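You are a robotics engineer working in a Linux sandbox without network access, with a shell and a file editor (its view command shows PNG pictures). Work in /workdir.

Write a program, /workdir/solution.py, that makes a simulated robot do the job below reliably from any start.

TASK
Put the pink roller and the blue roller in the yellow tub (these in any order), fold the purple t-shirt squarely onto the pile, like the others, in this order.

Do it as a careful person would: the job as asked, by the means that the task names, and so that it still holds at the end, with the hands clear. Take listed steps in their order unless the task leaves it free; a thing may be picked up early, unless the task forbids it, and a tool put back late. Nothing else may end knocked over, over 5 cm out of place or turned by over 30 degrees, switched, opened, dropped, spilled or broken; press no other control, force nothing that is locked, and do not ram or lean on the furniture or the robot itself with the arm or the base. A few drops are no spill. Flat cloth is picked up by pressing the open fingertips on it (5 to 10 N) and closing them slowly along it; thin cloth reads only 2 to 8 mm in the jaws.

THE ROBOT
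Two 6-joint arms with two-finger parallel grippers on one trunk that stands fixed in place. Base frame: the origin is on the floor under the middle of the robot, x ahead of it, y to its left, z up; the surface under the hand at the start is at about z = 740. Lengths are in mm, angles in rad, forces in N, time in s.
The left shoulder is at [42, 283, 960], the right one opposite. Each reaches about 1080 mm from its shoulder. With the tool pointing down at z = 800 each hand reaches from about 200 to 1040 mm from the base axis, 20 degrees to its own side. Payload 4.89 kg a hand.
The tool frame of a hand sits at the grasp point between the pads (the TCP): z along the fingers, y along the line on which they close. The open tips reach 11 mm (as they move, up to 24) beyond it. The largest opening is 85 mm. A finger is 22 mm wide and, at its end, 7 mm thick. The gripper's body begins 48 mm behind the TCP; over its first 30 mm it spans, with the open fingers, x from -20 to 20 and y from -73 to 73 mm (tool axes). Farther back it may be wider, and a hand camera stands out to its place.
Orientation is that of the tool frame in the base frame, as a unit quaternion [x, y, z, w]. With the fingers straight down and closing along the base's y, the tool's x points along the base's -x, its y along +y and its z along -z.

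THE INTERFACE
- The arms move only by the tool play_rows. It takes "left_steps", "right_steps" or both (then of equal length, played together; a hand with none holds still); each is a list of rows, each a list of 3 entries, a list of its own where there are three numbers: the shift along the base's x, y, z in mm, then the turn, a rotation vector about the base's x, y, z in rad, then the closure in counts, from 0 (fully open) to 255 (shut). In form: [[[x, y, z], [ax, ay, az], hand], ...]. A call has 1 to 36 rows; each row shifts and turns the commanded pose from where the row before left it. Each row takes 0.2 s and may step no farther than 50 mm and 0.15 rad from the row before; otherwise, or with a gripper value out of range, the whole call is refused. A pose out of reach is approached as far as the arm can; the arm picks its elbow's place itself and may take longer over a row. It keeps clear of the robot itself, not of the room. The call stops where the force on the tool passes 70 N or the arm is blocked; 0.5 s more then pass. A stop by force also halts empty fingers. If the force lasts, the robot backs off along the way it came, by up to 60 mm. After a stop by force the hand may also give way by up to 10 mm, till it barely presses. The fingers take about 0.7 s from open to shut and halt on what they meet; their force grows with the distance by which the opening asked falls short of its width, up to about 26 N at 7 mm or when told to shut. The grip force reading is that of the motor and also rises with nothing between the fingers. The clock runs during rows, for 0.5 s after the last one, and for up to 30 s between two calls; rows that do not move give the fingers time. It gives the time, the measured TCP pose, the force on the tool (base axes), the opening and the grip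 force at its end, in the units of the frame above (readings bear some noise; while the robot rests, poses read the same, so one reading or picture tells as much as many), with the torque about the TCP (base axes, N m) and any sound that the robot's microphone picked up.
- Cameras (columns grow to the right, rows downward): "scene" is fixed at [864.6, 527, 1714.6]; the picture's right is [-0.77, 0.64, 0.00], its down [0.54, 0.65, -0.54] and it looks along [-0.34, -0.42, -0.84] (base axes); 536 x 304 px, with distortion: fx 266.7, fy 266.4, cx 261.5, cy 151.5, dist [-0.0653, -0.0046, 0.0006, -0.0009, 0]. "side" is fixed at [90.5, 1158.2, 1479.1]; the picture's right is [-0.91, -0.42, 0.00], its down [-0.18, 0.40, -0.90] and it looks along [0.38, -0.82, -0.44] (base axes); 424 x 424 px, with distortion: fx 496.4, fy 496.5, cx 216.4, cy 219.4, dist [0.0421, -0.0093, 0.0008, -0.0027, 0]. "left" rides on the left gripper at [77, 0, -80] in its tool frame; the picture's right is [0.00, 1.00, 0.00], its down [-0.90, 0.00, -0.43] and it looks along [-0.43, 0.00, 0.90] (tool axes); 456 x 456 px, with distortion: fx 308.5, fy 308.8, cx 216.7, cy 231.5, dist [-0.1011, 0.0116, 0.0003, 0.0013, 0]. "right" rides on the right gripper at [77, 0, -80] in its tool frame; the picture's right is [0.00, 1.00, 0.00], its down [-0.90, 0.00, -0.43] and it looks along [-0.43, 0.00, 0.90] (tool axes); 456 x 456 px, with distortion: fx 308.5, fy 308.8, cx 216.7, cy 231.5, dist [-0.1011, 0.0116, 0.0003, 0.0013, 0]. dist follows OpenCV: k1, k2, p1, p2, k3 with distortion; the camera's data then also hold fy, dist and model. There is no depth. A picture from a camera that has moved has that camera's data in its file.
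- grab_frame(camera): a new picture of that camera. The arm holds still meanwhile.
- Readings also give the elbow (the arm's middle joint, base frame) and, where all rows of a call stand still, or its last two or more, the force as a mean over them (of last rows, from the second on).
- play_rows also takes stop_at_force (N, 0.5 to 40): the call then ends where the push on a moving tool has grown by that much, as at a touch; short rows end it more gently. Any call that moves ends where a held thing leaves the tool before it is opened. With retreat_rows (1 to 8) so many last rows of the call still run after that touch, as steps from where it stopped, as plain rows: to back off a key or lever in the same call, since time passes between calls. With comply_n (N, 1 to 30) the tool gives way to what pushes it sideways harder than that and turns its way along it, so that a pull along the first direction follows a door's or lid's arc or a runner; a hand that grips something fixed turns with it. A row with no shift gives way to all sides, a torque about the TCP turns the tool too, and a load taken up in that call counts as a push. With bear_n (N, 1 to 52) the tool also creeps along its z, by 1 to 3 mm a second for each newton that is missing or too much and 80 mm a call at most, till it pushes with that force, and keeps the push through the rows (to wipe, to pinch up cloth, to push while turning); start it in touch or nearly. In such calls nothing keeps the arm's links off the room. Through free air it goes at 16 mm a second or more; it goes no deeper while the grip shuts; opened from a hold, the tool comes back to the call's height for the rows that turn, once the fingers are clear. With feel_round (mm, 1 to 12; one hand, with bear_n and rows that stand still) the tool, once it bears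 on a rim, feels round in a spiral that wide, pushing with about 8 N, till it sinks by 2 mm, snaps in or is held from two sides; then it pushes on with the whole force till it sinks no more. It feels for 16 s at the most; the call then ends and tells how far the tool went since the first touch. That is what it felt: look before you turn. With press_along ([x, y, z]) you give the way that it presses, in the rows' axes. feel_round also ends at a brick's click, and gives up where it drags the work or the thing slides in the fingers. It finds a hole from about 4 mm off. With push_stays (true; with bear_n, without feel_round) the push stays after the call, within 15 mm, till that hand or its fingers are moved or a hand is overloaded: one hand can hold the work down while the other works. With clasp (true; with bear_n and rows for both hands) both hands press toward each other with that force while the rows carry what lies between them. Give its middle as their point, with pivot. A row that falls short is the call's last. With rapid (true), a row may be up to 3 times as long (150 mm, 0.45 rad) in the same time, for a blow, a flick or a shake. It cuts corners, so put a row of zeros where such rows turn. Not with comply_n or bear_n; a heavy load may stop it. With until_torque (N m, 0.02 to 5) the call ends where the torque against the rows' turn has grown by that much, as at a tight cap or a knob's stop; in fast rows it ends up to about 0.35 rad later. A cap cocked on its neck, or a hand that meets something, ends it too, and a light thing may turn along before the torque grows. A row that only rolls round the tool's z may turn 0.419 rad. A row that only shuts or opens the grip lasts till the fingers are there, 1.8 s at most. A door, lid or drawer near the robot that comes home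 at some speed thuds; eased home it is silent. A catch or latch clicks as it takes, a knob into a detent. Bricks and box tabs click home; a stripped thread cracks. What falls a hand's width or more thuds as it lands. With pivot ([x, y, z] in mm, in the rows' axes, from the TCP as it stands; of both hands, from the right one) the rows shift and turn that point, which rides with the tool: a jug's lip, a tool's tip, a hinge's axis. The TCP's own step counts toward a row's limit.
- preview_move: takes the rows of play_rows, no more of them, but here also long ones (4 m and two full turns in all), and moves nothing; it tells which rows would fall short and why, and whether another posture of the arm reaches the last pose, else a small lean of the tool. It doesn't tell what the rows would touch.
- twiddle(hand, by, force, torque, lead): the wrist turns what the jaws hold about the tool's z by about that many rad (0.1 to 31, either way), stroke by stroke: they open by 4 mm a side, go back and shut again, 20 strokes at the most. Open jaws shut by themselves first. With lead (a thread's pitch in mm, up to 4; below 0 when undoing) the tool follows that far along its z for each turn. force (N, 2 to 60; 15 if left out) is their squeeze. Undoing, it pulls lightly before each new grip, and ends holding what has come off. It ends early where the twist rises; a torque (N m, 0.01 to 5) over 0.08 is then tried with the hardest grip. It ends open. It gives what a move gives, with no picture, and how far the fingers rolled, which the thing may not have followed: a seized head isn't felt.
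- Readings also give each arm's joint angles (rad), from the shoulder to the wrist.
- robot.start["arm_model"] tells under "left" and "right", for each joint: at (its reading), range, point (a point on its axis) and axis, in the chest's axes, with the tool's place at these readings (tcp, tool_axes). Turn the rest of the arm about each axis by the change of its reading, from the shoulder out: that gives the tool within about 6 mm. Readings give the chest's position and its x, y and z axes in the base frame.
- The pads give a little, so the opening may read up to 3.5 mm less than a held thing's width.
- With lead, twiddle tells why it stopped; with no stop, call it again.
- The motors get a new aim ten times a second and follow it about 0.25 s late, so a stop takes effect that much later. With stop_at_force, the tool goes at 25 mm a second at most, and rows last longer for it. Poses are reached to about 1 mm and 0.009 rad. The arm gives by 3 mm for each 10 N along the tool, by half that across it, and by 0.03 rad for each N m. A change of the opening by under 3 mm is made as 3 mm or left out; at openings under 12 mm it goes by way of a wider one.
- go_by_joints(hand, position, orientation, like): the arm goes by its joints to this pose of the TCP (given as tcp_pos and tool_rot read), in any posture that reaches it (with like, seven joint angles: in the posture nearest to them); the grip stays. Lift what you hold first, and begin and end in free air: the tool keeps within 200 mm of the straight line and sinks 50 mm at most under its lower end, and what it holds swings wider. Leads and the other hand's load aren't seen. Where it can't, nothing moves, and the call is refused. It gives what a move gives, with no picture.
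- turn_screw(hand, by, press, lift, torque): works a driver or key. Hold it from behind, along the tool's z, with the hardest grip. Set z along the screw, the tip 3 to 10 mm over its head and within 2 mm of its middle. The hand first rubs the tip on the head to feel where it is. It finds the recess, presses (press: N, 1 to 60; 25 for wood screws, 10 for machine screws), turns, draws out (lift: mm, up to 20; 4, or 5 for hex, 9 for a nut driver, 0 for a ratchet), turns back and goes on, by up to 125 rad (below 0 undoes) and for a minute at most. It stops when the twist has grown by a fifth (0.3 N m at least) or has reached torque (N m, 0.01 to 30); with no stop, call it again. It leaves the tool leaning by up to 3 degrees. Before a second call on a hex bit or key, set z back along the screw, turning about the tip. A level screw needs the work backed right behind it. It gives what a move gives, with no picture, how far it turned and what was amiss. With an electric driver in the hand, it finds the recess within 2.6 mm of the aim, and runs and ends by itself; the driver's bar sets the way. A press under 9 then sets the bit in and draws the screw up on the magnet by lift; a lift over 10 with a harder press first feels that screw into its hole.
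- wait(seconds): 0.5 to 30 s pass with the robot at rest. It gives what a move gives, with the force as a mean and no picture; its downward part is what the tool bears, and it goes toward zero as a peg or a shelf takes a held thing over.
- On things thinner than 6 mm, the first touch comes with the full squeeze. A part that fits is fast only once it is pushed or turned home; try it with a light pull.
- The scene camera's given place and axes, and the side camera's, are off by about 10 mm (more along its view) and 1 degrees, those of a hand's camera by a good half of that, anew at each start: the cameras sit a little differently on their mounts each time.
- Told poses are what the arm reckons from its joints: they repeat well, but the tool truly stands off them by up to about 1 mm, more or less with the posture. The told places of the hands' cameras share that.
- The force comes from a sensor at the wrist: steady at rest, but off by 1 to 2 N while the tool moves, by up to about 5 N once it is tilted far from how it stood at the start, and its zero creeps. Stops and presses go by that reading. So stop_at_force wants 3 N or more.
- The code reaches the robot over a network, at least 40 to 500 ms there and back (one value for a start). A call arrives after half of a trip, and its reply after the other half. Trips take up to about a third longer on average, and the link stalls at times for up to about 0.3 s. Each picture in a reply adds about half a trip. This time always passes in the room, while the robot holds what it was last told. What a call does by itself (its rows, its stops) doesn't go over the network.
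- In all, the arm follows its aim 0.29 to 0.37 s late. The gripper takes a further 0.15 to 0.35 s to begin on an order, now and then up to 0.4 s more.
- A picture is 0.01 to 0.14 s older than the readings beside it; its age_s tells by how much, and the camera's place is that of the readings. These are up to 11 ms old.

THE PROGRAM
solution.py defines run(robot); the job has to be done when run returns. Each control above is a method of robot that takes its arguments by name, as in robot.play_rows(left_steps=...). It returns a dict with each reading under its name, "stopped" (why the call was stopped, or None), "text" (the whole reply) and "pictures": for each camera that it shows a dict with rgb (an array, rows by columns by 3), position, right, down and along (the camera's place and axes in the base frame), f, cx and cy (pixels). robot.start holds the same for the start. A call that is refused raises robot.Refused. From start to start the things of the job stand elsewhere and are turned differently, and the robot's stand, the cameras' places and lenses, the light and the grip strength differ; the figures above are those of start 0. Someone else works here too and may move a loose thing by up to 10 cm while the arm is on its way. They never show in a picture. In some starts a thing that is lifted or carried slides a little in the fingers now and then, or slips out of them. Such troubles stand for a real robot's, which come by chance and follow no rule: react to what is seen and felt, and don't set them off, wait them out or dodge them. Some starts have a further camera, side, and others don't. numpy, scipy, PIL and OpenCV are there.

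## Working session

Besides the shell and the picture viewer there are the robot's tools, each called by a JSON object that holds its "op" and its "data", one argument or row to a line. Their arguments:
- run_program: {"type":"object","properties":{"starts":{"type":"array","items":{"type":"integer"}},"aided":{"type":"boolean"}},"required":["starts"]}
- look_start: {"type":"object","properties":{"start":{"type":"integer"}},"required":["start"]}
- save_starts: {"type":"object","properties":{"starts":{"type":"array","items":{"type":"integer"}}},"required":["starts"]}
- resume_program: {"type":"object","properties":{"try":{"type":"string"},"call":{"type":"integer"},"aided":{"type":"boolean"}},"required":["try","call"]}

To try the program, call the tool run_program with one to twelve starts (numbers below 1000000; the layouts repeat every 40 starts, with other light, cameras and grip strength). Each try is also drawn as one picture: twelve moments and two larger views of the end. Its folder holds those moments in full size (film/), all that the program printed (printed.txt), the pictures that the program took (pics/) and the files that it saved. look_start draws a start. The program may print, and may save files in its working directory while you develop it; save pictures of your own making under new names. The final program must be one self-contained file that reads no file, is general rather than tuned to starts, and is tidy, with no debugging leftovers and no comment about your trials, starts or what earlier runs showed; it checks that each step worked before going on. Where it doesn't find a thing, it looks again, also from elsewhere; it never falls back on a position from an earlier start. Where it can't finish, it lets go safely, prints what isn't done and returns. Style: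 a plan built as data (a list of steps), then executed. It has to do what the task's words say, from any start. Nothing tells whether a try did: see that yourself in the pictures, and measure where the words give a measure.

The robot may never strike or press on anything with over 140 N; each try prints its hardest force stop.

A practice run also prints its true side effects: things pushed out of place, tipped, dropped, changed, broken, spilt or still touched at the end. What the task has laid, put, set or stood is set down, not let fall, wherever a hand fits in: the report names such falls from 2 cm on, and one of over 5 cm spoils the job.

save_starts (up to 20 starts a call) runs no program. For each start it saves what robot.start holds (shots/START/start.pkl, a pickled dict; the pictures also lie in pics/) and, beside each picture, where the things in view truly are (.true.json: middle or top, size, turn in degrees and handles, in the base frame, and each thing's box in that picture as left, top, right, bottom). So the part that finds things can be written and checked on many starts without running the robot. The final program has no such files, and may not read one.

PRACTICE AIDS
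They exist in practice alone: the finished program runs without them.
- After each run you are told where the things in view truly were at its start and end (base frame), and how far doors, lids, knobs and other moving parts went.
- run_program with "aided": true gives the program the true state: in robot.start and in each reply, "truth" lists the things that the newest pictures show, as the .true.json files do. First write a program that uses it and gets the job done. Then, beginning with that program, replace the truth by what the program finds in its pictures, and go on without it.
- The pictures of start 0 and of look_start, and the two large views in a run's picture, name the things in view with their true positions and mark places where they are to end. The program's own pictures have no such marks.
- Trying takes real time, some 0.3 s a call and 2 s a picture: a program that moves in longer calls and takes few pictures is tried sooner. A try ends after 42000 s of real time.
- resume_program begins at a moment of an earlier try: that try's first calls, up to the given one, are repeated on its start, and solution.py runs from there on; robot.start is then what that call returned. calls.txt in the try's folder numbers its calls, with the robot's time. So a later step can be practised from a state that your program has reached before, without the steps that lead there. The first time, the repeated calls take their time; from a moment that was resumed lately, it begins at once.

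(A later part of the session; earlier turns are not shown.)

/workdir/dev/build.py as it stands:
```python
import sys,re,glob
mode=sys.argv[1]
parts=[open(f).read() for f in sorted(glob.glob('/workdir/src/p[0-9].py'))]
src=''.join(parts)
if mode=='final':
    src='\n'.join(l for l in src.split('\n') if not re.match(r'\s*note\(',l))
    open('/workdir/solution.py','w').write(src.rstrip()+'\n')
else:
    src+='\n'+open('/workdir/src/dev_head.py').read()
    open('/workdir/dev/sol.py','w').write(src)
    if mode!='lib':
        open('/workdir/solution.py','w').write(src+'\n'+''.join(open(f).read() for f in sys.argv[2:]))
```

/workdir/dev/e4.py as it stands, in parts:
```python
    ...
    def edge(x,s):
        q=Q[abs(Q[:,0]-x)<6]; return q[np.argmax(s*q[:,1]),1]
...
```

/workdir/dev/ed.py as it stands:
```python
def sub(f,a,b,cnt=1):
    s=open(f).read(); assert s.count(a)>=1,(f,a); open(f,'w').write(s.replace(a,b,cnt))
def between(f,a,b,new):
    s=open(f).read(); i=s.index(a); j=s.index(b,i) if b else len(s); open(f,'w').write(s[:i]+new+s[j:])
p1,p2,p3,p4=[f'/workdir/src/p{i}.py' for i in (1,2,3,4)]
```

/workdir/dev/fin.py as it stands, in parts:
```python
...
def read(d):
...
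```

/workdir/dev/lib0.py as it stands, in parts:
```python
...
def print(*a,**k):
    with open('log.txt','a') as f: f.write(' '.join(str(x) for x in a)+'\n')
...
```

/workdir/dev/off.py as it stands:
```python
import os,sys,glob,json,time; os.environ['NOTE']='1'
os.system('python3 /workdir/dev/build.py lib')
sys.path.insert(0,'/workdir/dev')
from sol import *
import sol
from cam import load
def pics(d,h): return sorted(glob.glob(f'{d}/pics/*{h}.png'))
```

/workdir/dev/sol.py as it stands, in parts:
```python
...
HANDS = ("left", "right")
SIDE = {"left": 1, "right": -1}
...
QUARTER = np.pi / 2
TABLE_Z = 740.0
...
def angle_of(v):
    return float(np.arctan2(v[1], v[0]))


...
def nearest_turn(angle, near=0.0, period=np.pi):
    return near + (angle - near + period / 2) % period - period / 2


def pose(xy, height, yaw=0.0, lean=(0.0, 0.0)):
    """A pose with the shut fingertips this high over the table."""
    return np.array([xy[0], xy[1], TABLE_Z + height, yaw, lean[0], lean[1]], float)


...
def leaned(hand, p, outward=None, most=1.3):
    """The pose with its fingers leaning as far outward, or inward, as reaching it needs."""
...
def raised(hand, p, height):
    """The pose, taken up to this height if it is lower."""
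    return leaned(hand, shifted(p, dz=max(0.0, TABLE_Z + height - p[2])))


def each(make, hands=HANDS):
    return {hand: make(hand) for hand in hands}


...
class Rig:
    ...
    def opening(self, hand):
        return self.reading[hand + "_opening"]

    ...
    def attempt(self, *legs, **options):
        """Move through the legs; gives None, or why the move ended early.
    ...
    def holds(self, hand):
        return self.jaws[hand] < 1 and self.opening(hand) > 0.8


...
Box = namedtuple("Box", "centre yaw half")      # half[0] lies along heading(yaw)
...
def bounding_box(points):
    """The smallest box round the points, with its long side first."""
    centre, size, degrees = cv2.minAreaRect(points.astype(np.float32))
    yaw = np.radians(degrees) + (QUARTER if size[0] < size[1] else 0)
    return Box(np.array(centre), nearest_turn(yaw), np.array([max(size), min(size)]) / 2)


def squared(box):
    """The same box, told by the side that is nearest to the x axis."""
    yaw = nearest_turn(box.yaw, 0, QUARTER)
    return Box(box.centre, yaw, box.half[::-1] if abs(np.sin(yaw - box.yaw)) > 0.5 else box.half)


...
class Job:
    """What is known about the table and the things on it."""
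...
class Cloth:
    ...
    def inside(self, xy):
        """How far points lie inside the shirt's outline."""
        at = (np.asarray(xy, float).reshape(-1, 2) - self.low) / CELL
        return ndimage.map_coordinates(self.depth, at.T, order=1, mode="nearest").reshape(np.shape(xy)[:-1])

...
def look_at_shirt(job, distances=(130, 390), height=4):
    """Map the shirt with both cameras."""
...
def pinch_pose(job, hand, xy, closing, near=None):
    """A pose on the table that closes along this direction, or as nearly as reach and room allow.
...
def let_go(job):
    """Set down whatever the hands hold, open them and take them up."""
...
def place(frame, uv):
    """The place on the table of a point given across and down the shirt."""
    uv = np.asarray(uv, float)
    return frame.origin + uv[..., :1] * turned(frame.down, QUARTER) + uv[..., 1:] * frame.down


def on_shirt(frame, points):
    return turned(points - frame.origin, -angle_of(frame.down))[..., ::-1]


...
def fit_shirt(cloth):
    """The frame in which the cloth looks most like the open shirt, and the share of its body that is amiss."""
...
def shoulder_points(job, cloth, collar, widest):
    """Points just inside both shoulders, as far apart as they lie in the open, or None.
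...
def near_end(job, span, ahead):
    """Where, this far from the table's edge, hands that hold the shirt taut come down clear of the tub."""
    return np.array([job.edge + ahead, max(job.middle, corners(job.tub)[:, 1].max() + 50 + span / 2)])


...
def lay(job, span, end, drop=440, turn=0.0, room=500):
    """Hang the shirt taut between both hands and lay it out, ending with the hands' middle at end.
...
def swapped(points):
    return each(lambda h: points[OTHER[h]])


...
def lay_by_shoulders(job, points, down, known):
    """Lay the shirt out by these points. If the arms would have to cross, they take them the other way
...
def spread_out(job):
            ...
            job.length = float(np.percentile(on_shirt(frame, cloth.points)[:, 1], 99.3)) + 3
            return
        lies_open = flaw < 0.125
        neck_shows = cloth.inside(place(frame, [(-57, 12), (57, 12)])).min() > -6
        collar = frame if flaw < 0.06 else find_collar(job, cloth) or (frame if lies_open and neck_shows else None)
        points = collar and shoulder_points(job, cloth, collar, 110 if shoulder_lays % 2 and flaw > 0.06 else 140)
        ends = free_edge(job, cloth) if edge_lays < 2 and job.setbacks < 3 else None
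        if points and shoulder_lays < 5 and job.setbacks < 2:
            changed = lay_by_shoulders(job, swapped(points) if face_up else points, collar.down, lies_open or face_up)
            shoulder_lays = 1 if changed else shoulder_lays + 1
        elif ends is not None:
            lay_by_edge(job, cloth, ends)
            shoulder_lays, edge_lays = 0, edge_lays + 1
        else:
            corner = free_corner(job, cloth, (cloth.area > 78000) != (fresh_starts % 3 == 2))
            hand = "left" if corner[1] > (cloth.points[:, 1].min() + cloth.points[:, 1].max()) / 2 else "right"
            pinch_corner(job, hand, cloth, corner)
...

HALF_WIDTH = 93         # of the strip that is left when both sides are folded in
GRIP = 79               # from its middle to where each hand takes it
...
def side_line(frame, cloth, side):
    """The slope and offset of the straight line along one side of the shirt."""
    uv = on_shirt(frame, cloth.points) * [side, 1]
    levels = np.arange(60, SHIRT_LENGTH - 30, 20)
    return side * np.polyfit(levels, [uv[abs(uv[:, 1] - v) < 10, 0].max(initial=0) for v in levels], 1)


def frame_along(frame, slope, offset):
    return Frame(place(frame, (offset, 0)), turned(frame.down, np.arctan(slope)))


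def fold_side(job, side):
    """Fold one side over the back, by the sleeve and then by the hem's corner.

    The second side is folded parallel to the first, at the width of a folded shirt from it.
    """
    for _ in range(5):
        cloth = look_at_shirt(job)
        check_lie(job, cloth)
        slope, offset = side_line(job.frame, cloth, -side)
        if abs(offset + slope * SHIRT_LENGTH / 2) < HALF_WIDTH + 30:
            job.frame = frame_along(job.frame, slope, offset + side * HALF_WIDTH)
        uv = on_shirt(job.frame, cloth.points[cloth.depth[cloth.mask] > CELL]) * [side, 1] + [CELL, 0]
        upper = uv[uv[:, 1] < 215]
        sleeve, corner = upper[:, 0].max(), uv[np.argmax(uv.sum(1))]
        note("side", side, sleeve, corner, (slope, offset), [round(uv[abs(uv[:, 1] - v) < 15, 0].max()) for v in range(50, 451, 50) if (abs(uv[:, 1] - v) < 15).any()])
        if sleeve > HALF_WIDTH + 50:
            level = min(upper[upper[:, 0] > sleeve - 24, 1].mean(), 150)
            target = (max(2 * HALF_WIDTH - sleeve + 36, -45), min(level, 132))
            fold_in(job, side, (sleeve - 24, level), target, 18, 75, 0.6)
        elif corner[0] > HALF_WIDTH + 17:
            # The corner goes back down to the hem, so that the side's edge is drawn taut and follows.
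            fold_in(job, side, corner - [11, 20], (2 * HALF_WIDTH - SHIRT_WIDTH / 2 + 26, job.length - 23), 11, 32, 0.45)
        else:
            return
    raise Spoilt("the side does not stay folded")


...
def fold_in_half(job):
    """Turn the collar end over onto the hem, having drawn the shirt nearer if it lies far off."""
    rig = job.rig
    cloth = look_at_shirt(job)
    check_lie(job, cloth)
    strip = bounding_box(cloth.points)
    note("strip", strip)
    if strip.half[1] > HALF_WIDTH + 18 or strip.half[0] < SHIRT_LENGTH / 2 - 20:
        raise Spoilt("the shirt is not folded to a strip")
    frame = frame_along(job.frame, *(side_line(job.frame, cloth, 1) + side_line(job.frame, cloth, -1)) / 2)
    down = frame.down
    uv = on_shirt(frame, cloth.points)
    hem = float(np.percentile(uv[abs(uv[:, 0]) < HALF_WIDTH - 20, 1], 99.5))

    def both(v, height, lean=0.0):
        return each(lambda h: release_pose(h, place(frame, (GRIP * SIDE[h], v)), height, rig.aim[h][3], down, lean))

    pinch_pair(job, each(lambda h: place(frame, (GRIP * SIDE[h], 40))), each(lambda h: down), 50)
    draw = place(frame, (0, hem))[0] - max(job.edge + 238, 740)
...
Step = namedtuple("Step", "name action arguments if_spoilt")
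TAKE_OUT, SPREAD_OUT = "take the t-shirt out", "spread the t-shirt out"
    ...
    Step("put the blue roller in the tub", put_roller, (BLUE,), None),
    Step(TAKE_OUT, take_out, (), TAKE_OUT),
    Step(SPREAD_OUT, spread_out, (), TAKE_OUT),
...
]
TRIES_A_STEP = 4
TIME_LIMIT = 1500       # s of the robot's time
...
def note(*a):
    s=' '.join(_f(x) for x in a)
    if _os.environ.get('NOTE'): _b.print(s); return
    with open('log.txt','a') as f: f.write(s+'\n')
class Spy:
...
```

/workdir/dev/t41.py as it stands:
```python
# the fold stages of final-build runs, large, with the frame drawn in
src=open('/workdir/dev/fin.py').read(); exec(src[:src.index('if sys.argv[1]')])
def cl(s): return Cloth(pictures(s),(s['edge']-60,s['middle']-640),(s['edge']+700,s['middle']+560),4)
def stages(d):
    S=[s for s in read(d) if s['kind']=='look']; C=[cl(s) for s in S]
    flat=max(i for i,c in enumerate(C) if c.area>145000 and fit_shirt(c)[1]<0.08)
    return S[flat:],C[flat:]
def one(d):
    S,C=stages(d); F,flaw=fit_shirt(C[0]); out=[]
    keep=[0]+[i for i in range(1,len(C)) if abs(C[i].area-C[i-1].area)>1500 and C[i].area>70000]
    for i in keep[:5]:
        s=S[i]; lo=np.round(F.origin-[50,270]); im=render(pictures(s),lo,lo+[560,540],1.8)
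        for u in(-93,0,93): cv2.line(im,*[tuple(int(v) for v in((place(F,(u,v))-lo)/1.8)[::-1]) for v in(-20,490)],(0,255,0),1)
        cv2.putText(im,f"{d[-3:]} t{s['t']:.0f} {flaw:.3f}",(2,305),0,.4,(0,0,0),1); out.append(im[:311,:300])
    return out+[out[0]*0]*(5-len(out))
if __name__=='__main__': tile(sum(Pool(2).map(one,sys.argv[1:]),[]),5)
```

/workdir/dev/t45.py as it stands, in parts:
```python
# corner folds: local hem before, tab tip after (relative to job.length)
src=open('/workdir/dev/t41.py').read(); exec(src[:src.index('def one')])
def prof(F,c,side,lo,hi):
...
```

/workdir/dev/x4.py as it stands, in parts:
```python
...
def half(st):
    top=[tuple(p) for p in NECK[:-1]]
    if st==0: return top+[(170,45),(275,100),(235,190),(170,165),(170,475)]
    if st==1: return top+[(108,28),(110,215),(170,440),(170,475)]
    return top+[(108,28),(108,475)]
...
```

View /workdir/v/a.png

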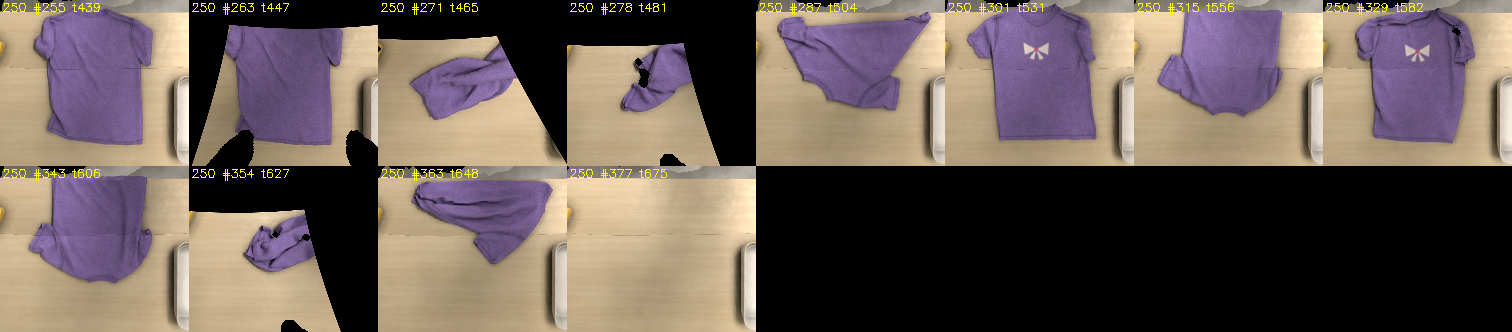

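```bash
cd /workdir && cat > dev/t46.py <<'EOF'
# strip widths (top, middle, hem) and package widths
src=open('/workdir/dev/t41.py').read(); exec(src[:src.index('def one')])
def one(d):
    try: S,C=stages(d); i=next(i for i,c in enumerate(C) if c.area<60000)
    except (ValueError,StopIteration): return None
    F,flaw=fit_shirt(C[0]); uv=on_shirt(F,C[i-1].points)
    w=[np.mean([np.ptp(uv[abs(uv[:,1]-v)<3,0]) for v in range(a,b,6)]) for a,b in((35,95),(120,180),(200,260),(300,360),(390,450))]
    return [int(d[-3:]),*w,*2*squared(bounding_box(C[i].points)).half]
np.set_printoptions(suppress=True,linewidth=150)
for r in sys.argv[1:]:
    R=np.array([x for x in Pool(2).map(one,sorted(glob.glob(f'runs/{r}_*'))) if x]); print(r); print(R.round()); print(R.mean(0).round(),R.std(0).round())
EOF
python3 dev/t46.py 028 029 030
cat > dev/t47.py <<'EOF'
exec(open('/workdir/dev/off.py').read())
class J: basket=tub=Box(np.array([0,5000.]),0,np.array([10,10]))
for x in range(840,1061,20):
    o=[]
    for m in(-120,0,40):
        for h in HANDS:
            p=pinch_pose(J,h,np.array([x,m+140*SIDE[h]]),np.array([-1.,0]),-QUARTER*SIDE[h])
            o.append('   --    ' if p is None else '%5.2f/%.2f'%(nearest_turn(p[3]-QUARTER),np.hypot(*p[4:])))
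    print(x,*o)
EOF
python3 dev/t47.py; python3 dev/lay40.py | head -45
```

```text
028
[[217. 169. 175. 175. 166. 179. 231. 184.]
 [220. 156. 167. 174. 181. 187. 233. 195.]
 [221. 176. 183. 183. 166. 170. 232. 196.]
 [223. 173. 179. 181. 166. 142. 233. 220.]
 [224. 164. 179. 185. 178. 184. 226. 195.]
 [226. 167. 182. 190. 193. 185. 242. 208.]
 [228. 183. 189. 191. 199. 199. 245. 204.]
 [229. 165. 178. 179. 168. 148. 236. 194.]
 [230. 167. 176. 184. 180. 184. 236. 198.]
 [237. 171. 181. 184. 182. 173. 232. 195.]
 [238. 174. 184. 187. 177. 155. 232. 193.]]
[227. 169. 179. 183. 178. 173. 235. 198.] [ 6.  7.  5.  5. 11. 17.  5.  9.]
029
[[240. 169. 177. 177. 162. 166. 228. 208.]
 [242. 170. 178. 184. 172. 165. 223. 190.]
 [245. 177. 190. 198. 197. 189. 236. 204.]
 [253. 170. 181. 184. 187. 179. 234. 198.]
 [257. 170. 176. 182. 175. 167. 232. 188.]
 [259. 174. 187. 191. 194. 185. 251. 204.]
 [262. 171. 181. 182. 170. 156. 241. 197.]
 [267. 179. 188. 186. 177. 157. 232. 195.]
 [271. 174. 185. 186. 183. 175. 226. 194.]
 [274. 175. 184. 186. 174. 157. 232. 198.]
 [279. 168. 183. 191. 196. 192. 246. 207.]
 [307. 168. 180. 183. 173. 154. 242. 200.]]
[263. 172. 183. 186. 180. 170. 235. 199.] [18.  4.  4.  5. 11. 13.  8.  6.]
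840 -0.00/0.00 -0.00/0.00 -0.00/0.00 -0.00/0.00 -0.00/0.00 -0.00/0.00
860 -0.00/0.00 -0.00/0.00 -0.00/0.00 -0.00/0.00 -0.00/0.00 -0.00/0.00
880 -0.00/0.05 -0.00/0.00 -0.00/0.00 -0.00/0.00 -0.00/0.00 -0.00/0.00
900 -0.00/0.23 -0.00/0.00 -0.00/0.00 -0.00/0.00 -0.00/0.00 -0.00/0.00
920 -0.00/0.43 -0.00/0.00 -0.00/0.00 -0.00/0.00 -0.00/0.00 -0.00/0.12
940  0.15/0.48 -0.00/0.00 -0.00/0.20 -0.00/0.20 -0.00/0.08 -0.00/0.35
960  0.30/0.50 -0.00/0.15  0.15/0.33 -0.15/0.33 -0.00/0.43 -0.15/0.43
980  0.60/0.48 -0.15/0.35  0.30/0.40 -0.30/0.40  0.15/0.50 -0.30/0.48
1000  1.05/0.50 -0.30/0.45  0.45/0.45 -0.45/0.45  0.45/0.40 -0.60/0.45
1020 -1.50/0.78 -0.45/0.50  0.75/0.45 -0.75/0.45  0.60/0.48 -0.90/0.48
1040    --     -0.75/0.45  1.05/0.50 -1.05/0.50  0.90/0.48  1.35/0.73
1060    --      1.05/0.68 -1.35/0.78  1.35/0.78 -1.20/0.80    --    
0 edge 394 wall -652 middle 0 tubmax -346.0 basketmin 313.0 [745. 444.] -2
1 edge 443 wall -700 middle -7 tubmax -345.0 basketmin 226.0 [806. 364.] 5
2 edge 397 wall -646 middle 0 tubmax -340.0 basketmin 284.0 [768. 414.] 2
3 edge 297 wall -646 middle 0 tubmax -342.0 basketmin 256.0 [691. 404.] 10
4 edge 197 wall -746 middle -57 tubmax -438.0 basketmin 183.0 [593. 317.] -4
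5 edge 494 wall -651 middle 0 tubmax -310.0 basketmin 270.0 [846. 415.] -9
6 edge 397 wall -646 middle 0 tubmax -314.0 basketmin 276.0 [760. 410.] 4
7 edge 493 wall -649 middle 0 tubmax -305.0 basketmin 286.0 [905. 414.] 1
8 edge 297 wall -746 middle -88 tubmax -404.0 basketmin 152.0 [687. 299.] -10
9 edge 397 wall -646 middle 0 tubmax -343.0 basketmin 290.0 [807. 421.] 2
10 edge 542 wall -700 middle 0 tubmax -302.0 basketmin 269.0 [905. 396.] -1
11 edge 247 wall -696 middle -16 tubmax -342.0 basketmin 224.0 [693. 367.] 8
12 edge 347 wall -696 middle -30 tubmax -307.0 basketmin 187.0 [753. 352.] -20
13 edge 397 wall -646 middle 0 tubmax -331.0 basketmin 260.0 [762. 409.] -11
14 edge 297 wall -746 middle -52 tubmax -358.0 basketmin 188.0 [739. 329.] 7
15 edge 397 wall -746 middle -73 tubmax -366.0 basketmin 159.0 [754. 307.] 10
16 edge 494 wall -650 middle 0 tubmax -335.0 basketmin 311.0 [863. 438.] 0
17 edge 197 wall -746 middle -96 tubmax -404.0 basketmin 144.0 [577. 297.] 13
18 edge 197 wall -746 middle -56 tubmax -472.0 basketmin 184.0 [596. 322.] -5
19 edge 546 wall -699 middle 0 tubmax -383.0 basketmin 236.0 [925. 366.] 2
20 {'pile': None, 'basket': Box(centre=array([678.5, 297.8]), yaw=np.float64(-0.2952843408597998), half=array([136., 126.])), 'tub': Box(centre=array([ 449., -468.]), yaw=np.float64(-1.9024088846738192), half=array([75., 55.]))}
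21 edge 247 wall -596 middle 35 tubmax -265.0 basketmin 280.0 [619. 451.] 24
22 edge 494 wall -647 middle 0 tubmax -362.0 basketmin 282.0 [891. 411.] -1
23 {'pile': None, 'basket': Box(centre=array([857. , 469.1]), yaw=np.float64(-0.1054150831606375), half=array([136., 126.])), 'tub': Box(centre=array([ 562., -352.]), yaw=np.float64(-1.2217304763960306), half=array([75., 55.]))}
24 edge 397 wall -646 middle 0 tubmax -354.0 basketmin 293.0 [794. 427.] 3
25 edge 446 wall -599 middle 0 tubmax -331.0 basketmin 356.0 [831. 490.] 4
26 edge 543 wall -699 middle 0 tubmax -343.0 basketmin 232.0 [911. 363.] -2
27 edge 546 wall -797 middle -121 tubmax -517.0 basketmin 95.0 [905. 256.] -18
28 {'pile': None, 'basket': Box(centre=array([815.5, 461. ]), yaw=np.float64(0.02767266748324307), half=array([136., 126.])), 'tub': Box(centre=array([ 559., -332.]), yaw=np.float64(-1.6580627893946132), half=array([75., 55.]))}
29 edge 297 wall -646 middle 0 tubmax -364.0 basketmin 258.0 [695. 408.] -11
30 edge 297 wall -746 middle -32 tubmax -360.0 basketmin 208.0 [709. 340.] -2
31 edge 497 wall -745 middle -68 tubmax -446.0 basketmin 156.0 [886. 314.] 15
32 edge 493 wall -650 middle 0 tubmax -342.0 basketmin 263.0 [881. 394.] -2
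33 edge 495 wall -648 middle 0 tubmax -326.0 basketmin 283.0 [893. 421.] -5
34 edge 297 wall -846 middle -128 tubmax -542.0 basketmin 112.0 [718. 241.] 1
35 edge 297 wall -646 middle 0 tubmax -342.0 basketmin 271.0 [701. 414.] 8
36 edge 197 wall -646 middle 17 tubmax -279.0 basketmin 253.0 [607. 403.] 11
37 edge 447 wall -596 middle 27 tubmax -273.0 basketmin 360.0 [781. 488.] -1
38 {'pile': None, 'basket': Box(centre=array([904.7, 428. ]), yaw=np.float64(0.035079939414408096), half=array([136., 126.])), 'tub': Box(centre=array([ 640., -407.]), yaw=np.float64(-1.9024088846738192), half=array([75., 55.]))}
39 edge 546 wall -699 middle -35 tubmax -348.0 basketmin 180.0 [917. 347.] 21multiprocessing.pool.RemoteTraceback: 
"""
Traceback (most recent call last):
  File "/workdir/dev/t46.py", line 7, in one
    w=[np.mean([np.ptp(uv[abs(uv[:,1]-v)<3,0]) for v in range(a,b,6)]) for a,b in((35,95),(120,180),(200,260),(300,360),(390,450))]
                ~~~~~~^^^^^^^^^^^^^^^^^^^^^^^^
ValueError: zero-size array to reduction operation maximum which has no identity
"""

The above exception was the direct cause of the following exception:

Traceback (most recent call last):
  File "/workdir/dev/t46.py", line 11, in <module>
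    R=np.array([x for x in Pool(2).map(one,sorted(glob.glob(f'runs/{r}_*'))) if x]); print(r); print(R.round()); print(R.mean(0).round(),R.std(0).round())
                           ~~~~~~~~~~~^^^^^^^^^^^^^^^^^^^^^^^^^^^^^^^^^^^^^^
ValueError: zero-size array to reduction operation maximum which has no identity
```

```bash
cd /workdir && sed -i 's/except (ValueError,StopIteration): return None/except (ValueError,StopIteration): return None\n    if d.endswith("250"): return None/' dev/t46.py && python3 dev/t46.py 030; T0=230 T1=480 python3 dev/fin.py look runs/030_start241; cp v/a.png v/b.png; python3 dev/t41.py runs/030_start{247,252,244,251}
```

```text
030
[[241. 184. 182. 179. 185. 197. 220. 217.]
 [243. 181. 183. 184. 180. 169. 232. 193.]
 [244. 178. 182. 187. 181. 181. 236. 196.]
 [246. 181. 182. 176. 165. 172. 232. 188.]
 [247. 183. 188. 190. 185. 175. 225. 193.]
 [248. 182. 192. 196. 192. 180. 231. 199.]
 [249. 175. 177. 182. 170. 173. 239. 190.]
 [251. 180. 188. 185. 176. 167. 236. 198.]
 [252. 175. 181. 186. 186. 189. 237. 199.]
 [254. 171. 178. 182. 184. 171. 248. 186.]
 [255. 181. 177. 178. 178. 189. 232. 202.]]
[248. 179. 183. 184. 180. 179. 233. 196.] [4. 4. 5. 6. 7. 9. 7. 8.]
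```

View /workdir/v/a.png

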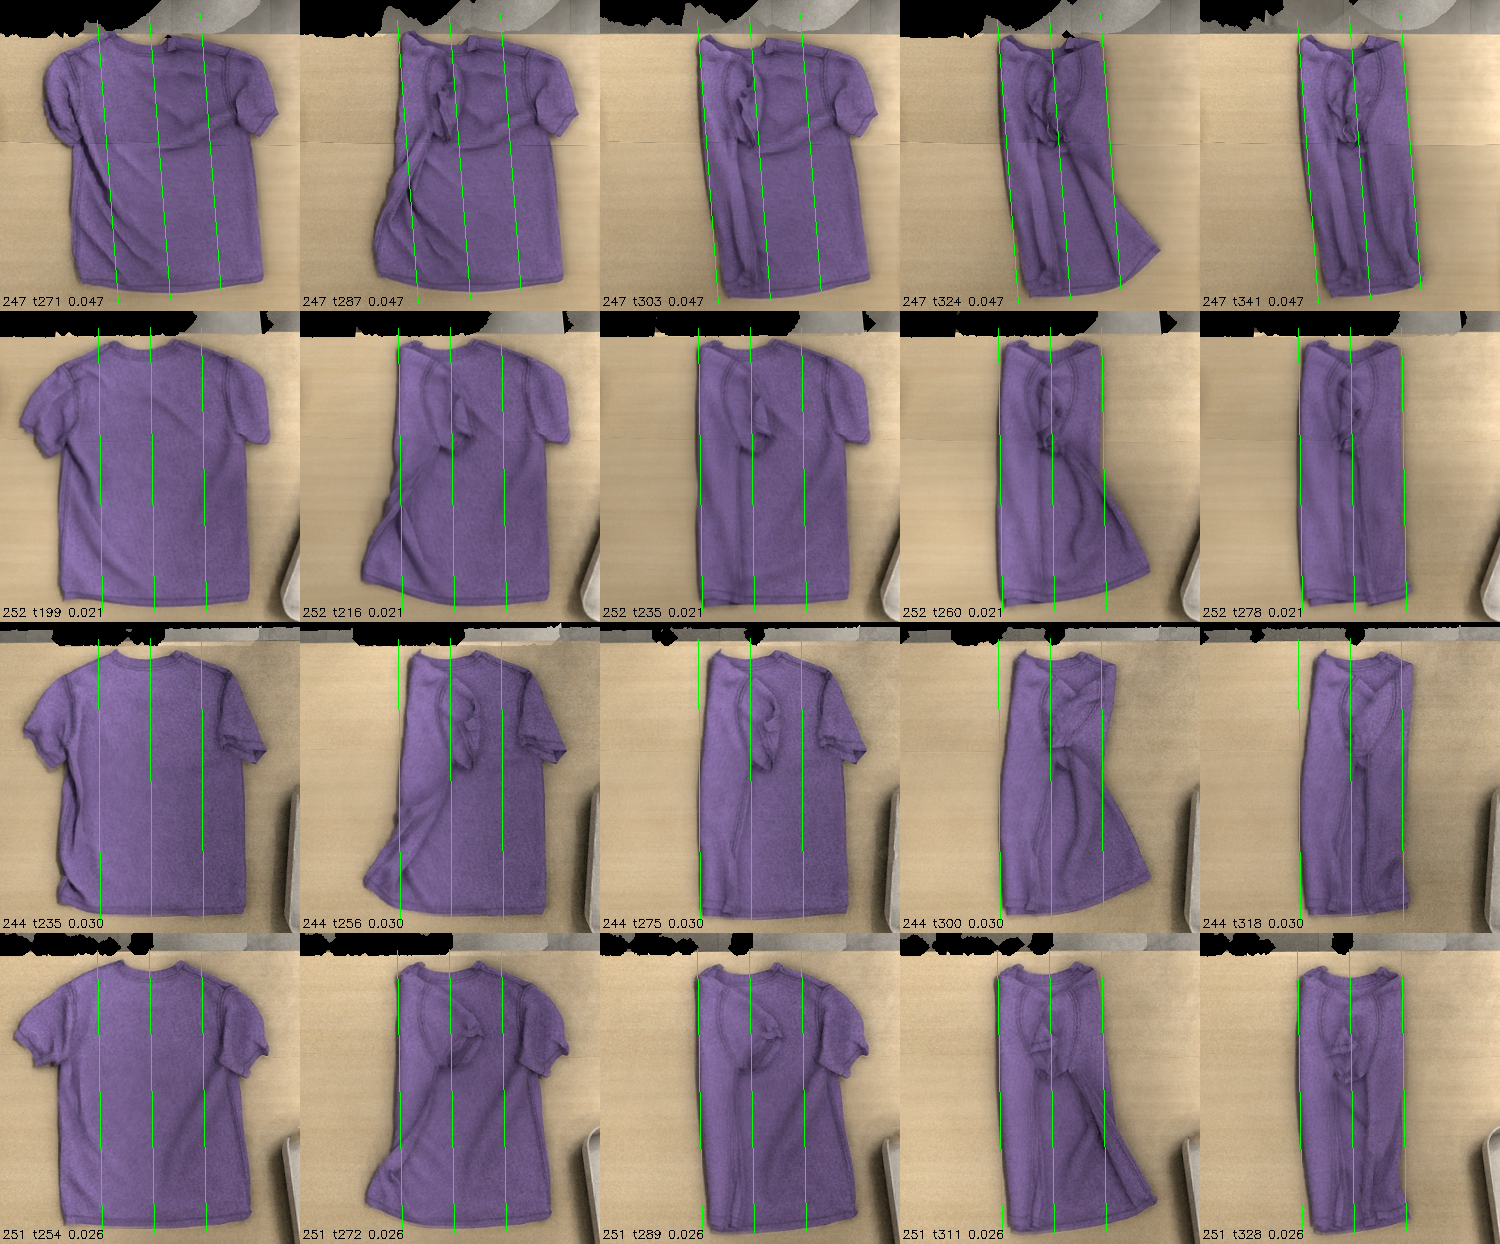

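View /workdir/v/b.png

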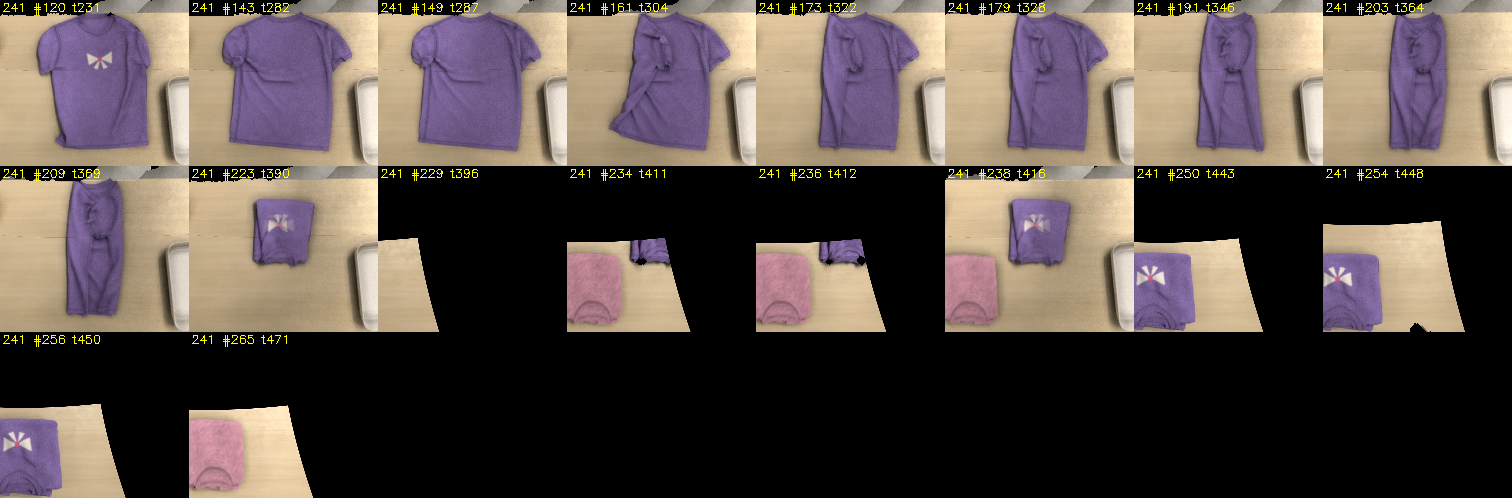

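```bash
cd /workdir && cat > dev/t48.py <<'EOF'
# strip's collar end relative to the table's edge, for every strip seen
src=open('/workdir/dev/t41.py').read(); exec(src[:src.index('def one')])
def one(d):
    S=[s for s in read(d) if s['kind']=='look' and s['t']<800]; o=[]; F=None
    for s in S:
        c=cl(s)
        if c.area>140000:
            f,flaw=fit_shirt(c)
            if flaw<0.08 and f.down[0]>0.95: F=f
        elif F and 70000<c.area<95000 and bounding_box(c.points).half[1]<112:
            b=bounding_box(c.points); uv=on_shirt(F,c.points); u0=np.median(uv[uv[:,1]<100,0])
            tops=[c.points[abs(uv[:,0]-u0-u)<3,0].min(initial=9999)-s['edge'] for u in(-79,79)]
            o.append(f"origin {F.origin[0]-s['edge']:4.0f} tops {tops[0]:4.0f} {tops[1]:4.0f}"); F=None
    return f"{S[0]['edge']:.0f} {d[5:8]}/{d[-3:]} "+' ; '.join(o) if S else ''
for o in sorted(Pool(2).map(one,sys.argv[1:])): print(o)
EOF
python3 dev/t48.py runs/028_* runs/029_* runs/030_*; grep -n "def let_go" -A22 src/p3.py; grep -n "def shoulder_points" -A18 src/p3.py; grep -n "def lay_by_shoulders" -A24 src/p3.py
```

```text
195 028/217 origin   22 tops   42   62
196 029/257 origin   16 tops   36   44
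197 030/244 origin   20 tops   28   40
246 028/221 origin   16 tops   40   38
246 030/251 origin   22 tops   42   42
293 028/230 origin   16 tops   32   30
294 028/220 origin   11 tops   48   76
294 030/248 origin   21 tops   44   42
294 030/254 origin   17 tops   32   24
295 028/229 origin   22 tops   50   52
295 029/274 origin   13 tops   26   30
296 030/243 origin   19 tops   34   32
346 030/252 origin   17 tops   24   26
395 030/255 origin   18 tops   26   38
396 029/240 origin   11 tops   24   26
396 029/242 origin   11 tops   20   30
397 028/224 origin   17 tops   58   40
397 030/249 origin   16 tops   22   34
398 029/253 origin   12 tops   48   32
398 030/246 origin    9 tops   22   28
445 030/241 origin   -0 tops    2   50 ; origin   -9 tops    6    8
447 028/228 origin   -7 tops   12    4
448 028/223 origin   11 tops   28   32
448 028/237 origin    7 tops   24   26
497 028/238 origin   -6 tops   14   16
497 029/245 origin   -2 tops   18   12
497 029/271 origin  -10 tops   22    6
497 030/247 origin   -6 tops   10   14
498 029/262 origin   -0 tops   20   18
546 029/307 origin   -8 tops   34   26
547 028/226 origin  -13 tops   34    4
547 029/259 origin  -22 tops   -4   -6
547 029/279 origin  -15 tops   24    6
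548 030/250 origin  -16 tops   32   -2
549 029/267 origin  -18 tops   24   18
144:def let_go(job):
145-    """Set down whatever the hands hold, open them and take them up."""
146-    rig = job.rig
147-    holders = [hand for hand in HANDS if rig.holds(hand)]
148-    for hand in holders:
149-        now = rig.aim[hand]
150-        if now[2] > TABLE_Z + 130 and rig.opening(hand) < 25:
151-            over = np.array([job.edge + 200, job.middle + 110 * SIDE[hand] * (len(holders) - 1)])
152-            rig.attempt({hand: leaned(hand, pose(over + [60, 0], now[2] - TABLE_Z, now[3])),
153-                         **each(job.rest, [h for h in HANDS if h not in holders])})
154-            rig.attempt({hand: leaned(hand, pose(over, 110, now[3]))})
155-        if rig.aim[hand][2] > TABLE_Z + 25:
156-            low = 4 if rig.opening(hand) > 25 else 25
157-            rig.attempt({hand: np.r_[rig.aim[hand][:2], TABLE_Z + low, rig.aim[hand][3:]]}, stop_at_force=5)
158-    rig.attempt({"jaws": each(lambda hand: max(rig.jaws[hand], 45))})
159-    rig.attempt(each(lambda hand: raised(hand, rig.aim[hand], 130)))
160-
161-
162-# ---------------------------------------------------------------- spreading the shirt out
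163-
164-Frame = namedtuple("Frame", "origin down")      # the collar's middle and the way to the hem
165-# Half of the shirt's top edge as (across, down) from the collar's middle, and its play.
166-NECK = np.array([(0, 15), (20, 13), (38, 8), (50, 3), (57, 1), (63, 7), (70, 14), (85, 19), (105, 26), (125, 32),
237:def shoulder_points(job, cloth, collar, widest):
238-    """Points just inside both shoulders, as far apart as they lie in the open, or None.
239-
240-    They are given for the hands that would lay the shirt on its front if it lay so now.
241-    """
242-    uv = on_shirt(collar, cloth.points)
243-    for across in range(widest, 80, -15):
244-        tops = each(lambda h: uv[(abs(uv[:, 0] - SIDE[h] * across) < 3) & (uv[:, 1] < 120), 1])
245-        if all(len(top) and abs(top.min() - across / 3.8) < 20 for top in tops.values()):
246-            points = each(lambda h: place(collar, (SIDE[h] * across, tops[h].min() + 10)))
247-            if all(cloth.inside(point + 20 * collar.down) > 12 and point[0] > max(job.edge + 18, 235)
248-                   for point in points.values()):
249-                return points
250-    return None
251-
252-
253-def lies_free(job, points):
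254-    return (outside(job.tub, points) > 25) & (outside(job.basket, points) > 20) & (points[:, 0] > job.edge - 10)
255-
380:def lay_by_shoulders(job, points, down, known):
381-    """Lay the shirt out by these points. If the arms would have to cross, they take them the other way
382-    round and then change over, provided it is known which side is up. Tells whether they changed over."""
383-    between = points["left"] - points["right"]
384-    span = np.linalg.norm(between) + 25
385-    crossed = between[1] < 0
386-    note("by shoulders", points, crossed, known)
387-    pinch_pair(job, swapped(points) if crossed else points, each(lambda h: down))
388-    if crossed and known:
389-        change_hands(job, span)
390-    lay(job, span, near_end(job, span, np.interp(job.edge, [400, 550], [75, 40])))
391-    return crossed and known
392-
393-
394-def lay_by_edge(job, cloth, ends):
395-    ends = dict(zip(HANDS, sorted(ends, key=lambda end: -end[1])))
396-    pinch_pair(job, each(lambda h: within(job, cloth, ends[h], 16)), each(lambda h: cloth.inward(ends[h])))
397-    lay(job, 410, near_end(job, 410, min(45, 490 - job.edge)), 470)
398-
399-
400-def open_from_corner(job, hand):
401-    """With one corner in this hand, take the opposite one too and lay the shirt out between them."""
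402-    catch_tail(job, OTHER[hand], *trail(job, hand, SHIRT_DIAGONAL, 160), other_rests=False)
403-    lay(job, SHIRT_DIAGONAL + 10, near_end(job, SHIRT_DIAGONAL + 10, 50))
404-
```

```bash
cd /workdir && cat > dev/t49.py <<'EOF'
# how far inside the strip the half fold's pinches lie
src=open('/workdir/dev/t41.py').read(); exec(src[:src.index('def one')])
def one(d):
    S=[s for s in read(d) if s['kind']=='look' and s['t']<800]; o=[]; F=None
    for s in S:
        c=cl(s)
        if c.area>140000:
            f,flaw=fit_shirt(c)
            if flaw<0.08 and f.down[0]>0.95: F=f
        elif F and 70000<c.area<95000 and bounding_box(c.points).half[1]<112:
            A=frame_along(F,*(side_line(F,c,1)+side_line(F,c,-1))/2)
            uv=on_shirt(F,c.points); lv=[50,425]; B=frame_along(F,*np.polyfit(lv,[uv[abs(uv[:,1]-v)<20,0].mean() for v in lv],1))
            P=np.array([(-79,40),(79,40),(-79,60),(79,60)])
            o.append(f"old {c.inside(place(A,P)).round()} new {c.inside(place(B,P)).round()} turn {np.degrees(angle_of(B.down)-angle_of(A.down)):.1f}"); F=None
    return f"{d[5:8]}/{d[-3:]} "+' ; '.join(o) if S else ''
for o in Pool(2).map(one,sys.argv[1:]): print(o)
EOF
python3 dev/t49.py runs/028_* runs/029_* runs/030_*
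```

```text
028/217 old [-5.  3. -1. 12.] new [ 3. -3.  8.  5.] turn 0.4
028/220 old [-7.  2. -3.  3.] new [-5. -3.  0. -2.] turn 0.1
028/221 old [ 1.  8.  6. 13.] new [ 5.  4. 10.  9.] turn 0.4
028/223 old [6. 9. 8. 8.] new [7. 8. 8. 8.] turn -0.4
028/224 old [-3.  5.  3.  6.] new [2. 2. 6. 3.] turn 0.5
028/226 old [-7. 15.  2. 14.] new [ 4.  5. 12.  5.] turn -0.8

028/228 old [ 7. 17. 11. 17.] new [12. 13. 15. 13.] turn -0.2
028/229 old [-6.  6. -3.  9.] new [ 1. -0.  4.  4.] turn 0.2
028/230 old [3. 5. 5. 7.] new [4. 4. 7. 5.] turn -0.3
028/237 old [-0. 10.  3. 12.] new [4. 6. 7. 7.] turn -0.6
028/238 old [ 6. 10.  6. 10.] new [8. 8. 8. 8.] turn 0.1
029/240 old [3. 7. 5. 9.] new [5. 5. 8. 6.] turn 0.1
029/242 old [ 2.  8.  4. 10.] new [5. 5. 7. 7.] turn 0.4
029/245 old [ 2. 16.  6. 16.] new [ 8. 10. 11. 11.] turn -0.1
029/253 old [-3. 10.  1. 12.] new [3. 5. 7. 7.] turn -0.3
029/257 old [-5. 12. -2. 14.] new [ 5.  5. 10.  5.] turn -0.3
029/259 old [-2. 15.  3. 17.] new [ 7.  8. 10.  9.] turn -0.4
029/262 old [-1. 12.  4. 13.] new [4. 6. 9. 8.] turn -0.2
029/267 old [ 6.  6.  8. 16.] new [ 4.  6.  7. 18.] turn 0.5
029/271 old [ 5.  7.  9. 10.] new [ 5.  6. 10. 10.] turn 0.3
029/274 old [ 5. 10.  9. 11.] new [ 7.  8. 11.  9.] turn -0.2
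029/279 old [-5.  7.  3. 10.] new [-0.  2.  8.  5.] turn -0.4
029/307 old [-6.  8.  0.  9.] new [-1.  4.  4.  5.] turn -0.2
030/241 old [5. 3. 8. 8.] new [6. 3. 8. 8.] turn -0.3 ; old [11. 11. 14. 14.] new [11. 11. 14. 14.] turn 0.1
030/243 old [ 8. 16. 10. 17.] new [12. 12. 13. 14.] turn -0.4
030/244 old [ 4. 16.  5. 17.] new [10. 11. 11. 11.] turn 0.2
030/246 old [11.  9. 11. 14.] new [11.  9. 11. 14.] turn 0.3
030/247 old [ 7. 12. 12. 17.] new [11. 11. 15. 13.] turn -0.5
030/248 old [13. 10. 14. 11.] new [12. 11. 13. 13.] turn 0.3
030/249 old [ 3. 13.  5. 15.] new [ 8.  8. 10. 10.] turn -0.0
030/250 old [-5.  9. -2.  9.] new [3. 3. 4. 4.] turn -0.8
030/251 old [ 6. 14. 10. 16.] new [ 9. 11. 14. 12.] turn 0.2
030/252 old [ 2. 14.  5. 13.] new [7. 9. 9. 9.] turn -0.2
030/254 old [-1. 14.  3. 13.] new [7. 7. 9. 7.] turn -0.6
030/255 old [ 8. 15. 11. 15.] new [10. 13. 13. 13.] turn -0.4
```

```bash
cd /workdir && cp -r src src_030 && python3 - <<'EOF'
exec(open('dev/ed.py').read())
between(p3,"def let_go(job):","# ---------------------------------------------------------------- spreading",'''def let_go(job):
    """Set down whatever the hands hold, cloth well inside the table's edge; open them and take them up."""
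    rig = job.rig
    holders = [hand for hand in HANDS if rig.holds(hand)]
    carriers = [hand for hand in holders if rig.opening(hand) < 25]

    def over(ahead, height):
        return each(lambda h: leaned(h, pose((job.edge + ahead, job.middle + 110 * SIDE[h] * (len(carriers) - 1)),
                                             height, rig.aim[h][3])), carriers)

    if any(rig.aim[hand][2] > TABLE_Z + 130 or rig.aim[hand][0] < job.edge + 5 for hand in carriers):
        rig.attempt({**each(lambda h: raised(h, rig.aim[h], 380), carriers),
                     **each(job.rest, [h for h in HANDS if h not in holders])})
        rig.attempt(over(280, 380), over(220, 110))
    for hand in holders:
        if rig.aim[hand][2] > TABLE_Z + 25:
            low = 25 if hand in carriers else 4
            rig.attempt({hand: np.r_[rig.aim[hand][:2], TABLE_Z + low, rig.aim[hand][3:]]}, stop_at_force=5)
    rig.attempt({"jaws": each(lambda hand: max(rig.jaws[hand], 45))})
    rig.attempt(each(lambda hand: raised(hand, rig.aim[hand], 130)))


''')
between(p3,"def shoulder_points(","def lies_free",'''def shoulder_points(job, cloth, collar, widest):
    """Points just inside both shoulders, as far apart as they lie in the open, or None.

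    They are given for the hands that would lay the shirt on its front if it lay so now,
    and lie deeper in the cloth where a fingertip would else come down beyond the table's edge.
    """
    uv = on_shirt(collar, cloth.points)
    for across in range(widest, 80, -15):
        tops = each(lambda h: uv[(abs(uv[:, 0] - SIDE[h] * across) < 3) & (uv[:, 1] < 120), 1])
        if all(len(top) and abs(top.min() - across / 3.8) < 20 for top in tops.values()):
            points = each(lambda h: place(collar, (SIDE[h] * across, tops[h].min() + 10)))
            short = max(job.edge + 32, 240) - min(point[0] for point in points.values())
            points = each(lambda h: points[h] + np.clip(short, 0, 30) * max(0.0, collar.down[0]) * collar.down)
            if all(cloth.inside(point + 20 * collar.down) > 12 and point[0] > max(job.edge + 18, 235)
                   for point in points.values()):
                return points
    return None


''')
sub(p3,"def lay_by_shoulders(job, points, down, known):","def lay_by_shoulders(job, cloth, points, down, known):")
sub(p3,"    lay(job, span, near_end(job, span, np.interp(job.edge, [400, 550], [75, 40])))\n",
"    inset = cloth.inside([points[hand] for hand in HANDS]).mean()\n    lay(job, span, near_end(job, span, inset + np.interp(job.edge, [400, 550], [66, 35])))\n")
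sub(p3,"changed = lay_by_shoulders(job, swapped(points) if face_up else points, collar.down, lies_open or face_up)",
"points = swapped(points) if face_up else points\n            changed = lay_by_shoulders(job, cloth, points, collar.down, lies_open or face_up)")
sub(p3,"min(45, 490 - job.edge)","np.clip(490 - job.edge, 15, 45)")
sub(p4,"HALF_WIDTH = 93 ","HALF_WIDTH = 92 ")
sub(p4,"SHIRT_WIDTH / 2 + 26, job.length - 23","SHIRT_WIDTH / 2 + 23, job.length - 22")
sub(p4,'''    frame = frame_along(job.frame, *(side_line(job.frame, cloth, 1) + side_line(job.frame, cloth, -1)) / 2)
''','''    uv, ends = on_shirt(job.frame, cloth.points), (50, job.length - 50)
    frame = frame_along(job.frame, *np.polyfit(ends, [uv[abs(uv[:, 1] - v) < 20, 0].mean() for v in ends], 1))
''')
sub(p4,"Step(TAKE_OUT, take_out, (), TAKE_OUT),","Step(TAKE_OUT, take_out, (), None),")
s=open(p4).read(); print(s[s.index("TRIES_A_STEP = 4"):])
EOF
```

```text
TRIES_A_STEP = 4
TIME_LIMIT = 1500       # s of the robot's time


def execute(job, plan):
    """Work through the plan; gives the steps that are left undone."""
    at = 0
    while at < len(plan) and job.rig.reading["t"] < TIME_LIMIT:
        step = plan[at]
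        note("STEP", step.name)
        try:
            step.action(job, *step.arguments)
            at, job.setbacks = at + 1, 0
        except (Setback, job.rig.robot.Refused, ValueError) as trouble:     # ValueError: nothing to measure in a picture
            print(f"{step.name}: {trouble}")
            note("SETBACK", step.name, trouble)
            let_go(job)
            job.setbacks += 1
            if isinstance(trouble, Spoilt) or job.setbacks == TRIES_A_STEP:
                if step.if_spoilt is None:
                    break
                at, job.setbacks = [s.name for s in plan].index(step.if_spoilt), 0
    return plan[at:]


def run(robot):
    job = Job(robot)
    undone = execute(job, PLAN)
    if undone:
        let_go(job)
        print("Not done: " + "; ".join(step.name for step in undone))
```

```bash
cd /workdir && python3 - <<'EOF'
exec(open('dev/ed.py').read())
between(p4,"TRIES_A_STEP = 4","def run(robot)",'''TRIES_A_STEP = 4        # before the plan is taken up again at an earlier step
LAST_TRIES = 6          # for a step that names none
TIME_LIMIT = 1500       # s of the robot's time, after which nothing is tried again


def execute(job, plan):
    """Work through the plan; gives the steps that are left undone."""
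    at = 0
    while at < len(plan):
        step = plan[at]
        note("STEP", step.name)
        try:
            step.action(job, *step.arguments)
            at, job.setbacks = at + 1, 0
        except (Setback, job.rig.robot.Refused, ValueError) as trouble:     # ValueError: nothing to measure in a picture
            print(f"{step.name}: {trouble}")
            note("SETBACK", step.name, trouble)
            let_go(job)
            job.setbacks += 1
            if step.if_spoilt and (isinstance(trouble, Spoilt) or job.setbacks == TRIES_A_STEP):
                at, job.setbacks = [s.name for s in plan].index(step.if_spoilt), 0
            if job.setbacks == LAST_TRIES or job.rig.reading["t"] > TIME_LIMIT:
                break
    return plan[at:]


''')
sub(p4,'''    if undone:
        let_go(job)
''','''    if undone:
''')
EOF
cat > dev/x9.py <<'EOF'
def run(robot):
    import traceback
    robot=Spy(robot); job=Job(robot); rig=job.rig; job.edge,job.wall,job.middle=548.,-700.,0.
    rig.jaws=each(lambda h:0); print(each(rig.opening),rig.aim)
    try:
        goal=each(lambda h:np.r_[403,rig.aim[h][1],TABLE_Z+130,rig.aim[h][3:]])
        for _ in range(3):
            why=rig.attempt({**goal,'step':30}); print(why,each(rig.opening))
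            if not why: break
        rig.attempt({'jaws':{'right':30}}); print(each(rig.holds))
        let_go(job); print(rig.aim)
        c=look_at_shirt(job); print(c.area,c.points.min(0),c.points.max(0))
    except Exception: print(traceback.format_exc())
EOF
python3 dev/build.py dev dev/x9.py; grep -n "^try\|^ *20[6-9]" runs/030_start250/calls.txt
```

```text
206:206 348.0 s play_rows
207:207 349.6 s play_rows
208:208 352.5 s play_rows
209:209 354.0 s play_rows
```

{"op": "resume_program", "data": {
  "try": "runs/030_start250",
  "call": 208,
  "aided": true
}}

```text
start 250: the program ran to its end; ended at 377 s after 13 calls; force stops 0; side effects: none; picture: runs/031_start250/film.png
truly, at the start (base frame, mm): pink roller middle [716.0, -169.0, 756.0], turned 166.0 degrees; roller tub top [679.0, -394.0, 744.0], turned -116.0 degrees; blue roller middle [728.0, -250.0, 756.0], turned 0.0 degrees; purple pyjama t-shirt middle [905.0, 415.0, 770.0], its own corners (two of the hem, then the upper outer ends) [[998.0, 353.0, 746.0], [842.0, 329.0, 746.0], [884.0, 358.0, 759.0], [981.0, 447.0, 745.0]], the middle of its top edge [829.0, 434.0, 745.0], 22% lying open; white laundry basket middle [905.0, 396.0, 770.0], turned 0.0 degrees; yellow tub middle [679.0, -394.0, 765.0], turned -116.0 degrees
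truly, at the end (base frame, mm): pink roller middle [689.0, -369.0, 761.0], turned 64.0 degrees; blue roller middle [664.0, -421.0, 761.0], turned -116.0 degrees; purple pyjama t-shirt middle [816.0, -14.0, 765.0], its own corners (two of the hem, then the upper outer ends) [[805.0, -98.0, 742.0], [701.0, 31.0, 752.0], [818.0, 2.0, 748.0], [759.0, -73.0, 770.0]], the middle of its top edge [730.0, -7.0, 773.0], 19% lying open
{'left': 4.1, 'right': 1.9} {'left': array([572. ,  87.7, 744.6,  -1.6,   0. ,  -0. ]), 'right': array([567.8, -70.3, 743.1,   1.6,   0. ,   0. ])}
None {'left': 4.1, 'right': 1.7}
{'left': True, 'right': False}
{'left': array([768. ,   0. , 870. ,  -1.6,  -0. ,   0. ]), 'right': array([ 604., -430., 1070.,    0.,   -0.,   -0.])}
32876.0 [ 690. -122.] [932.  76.]
```

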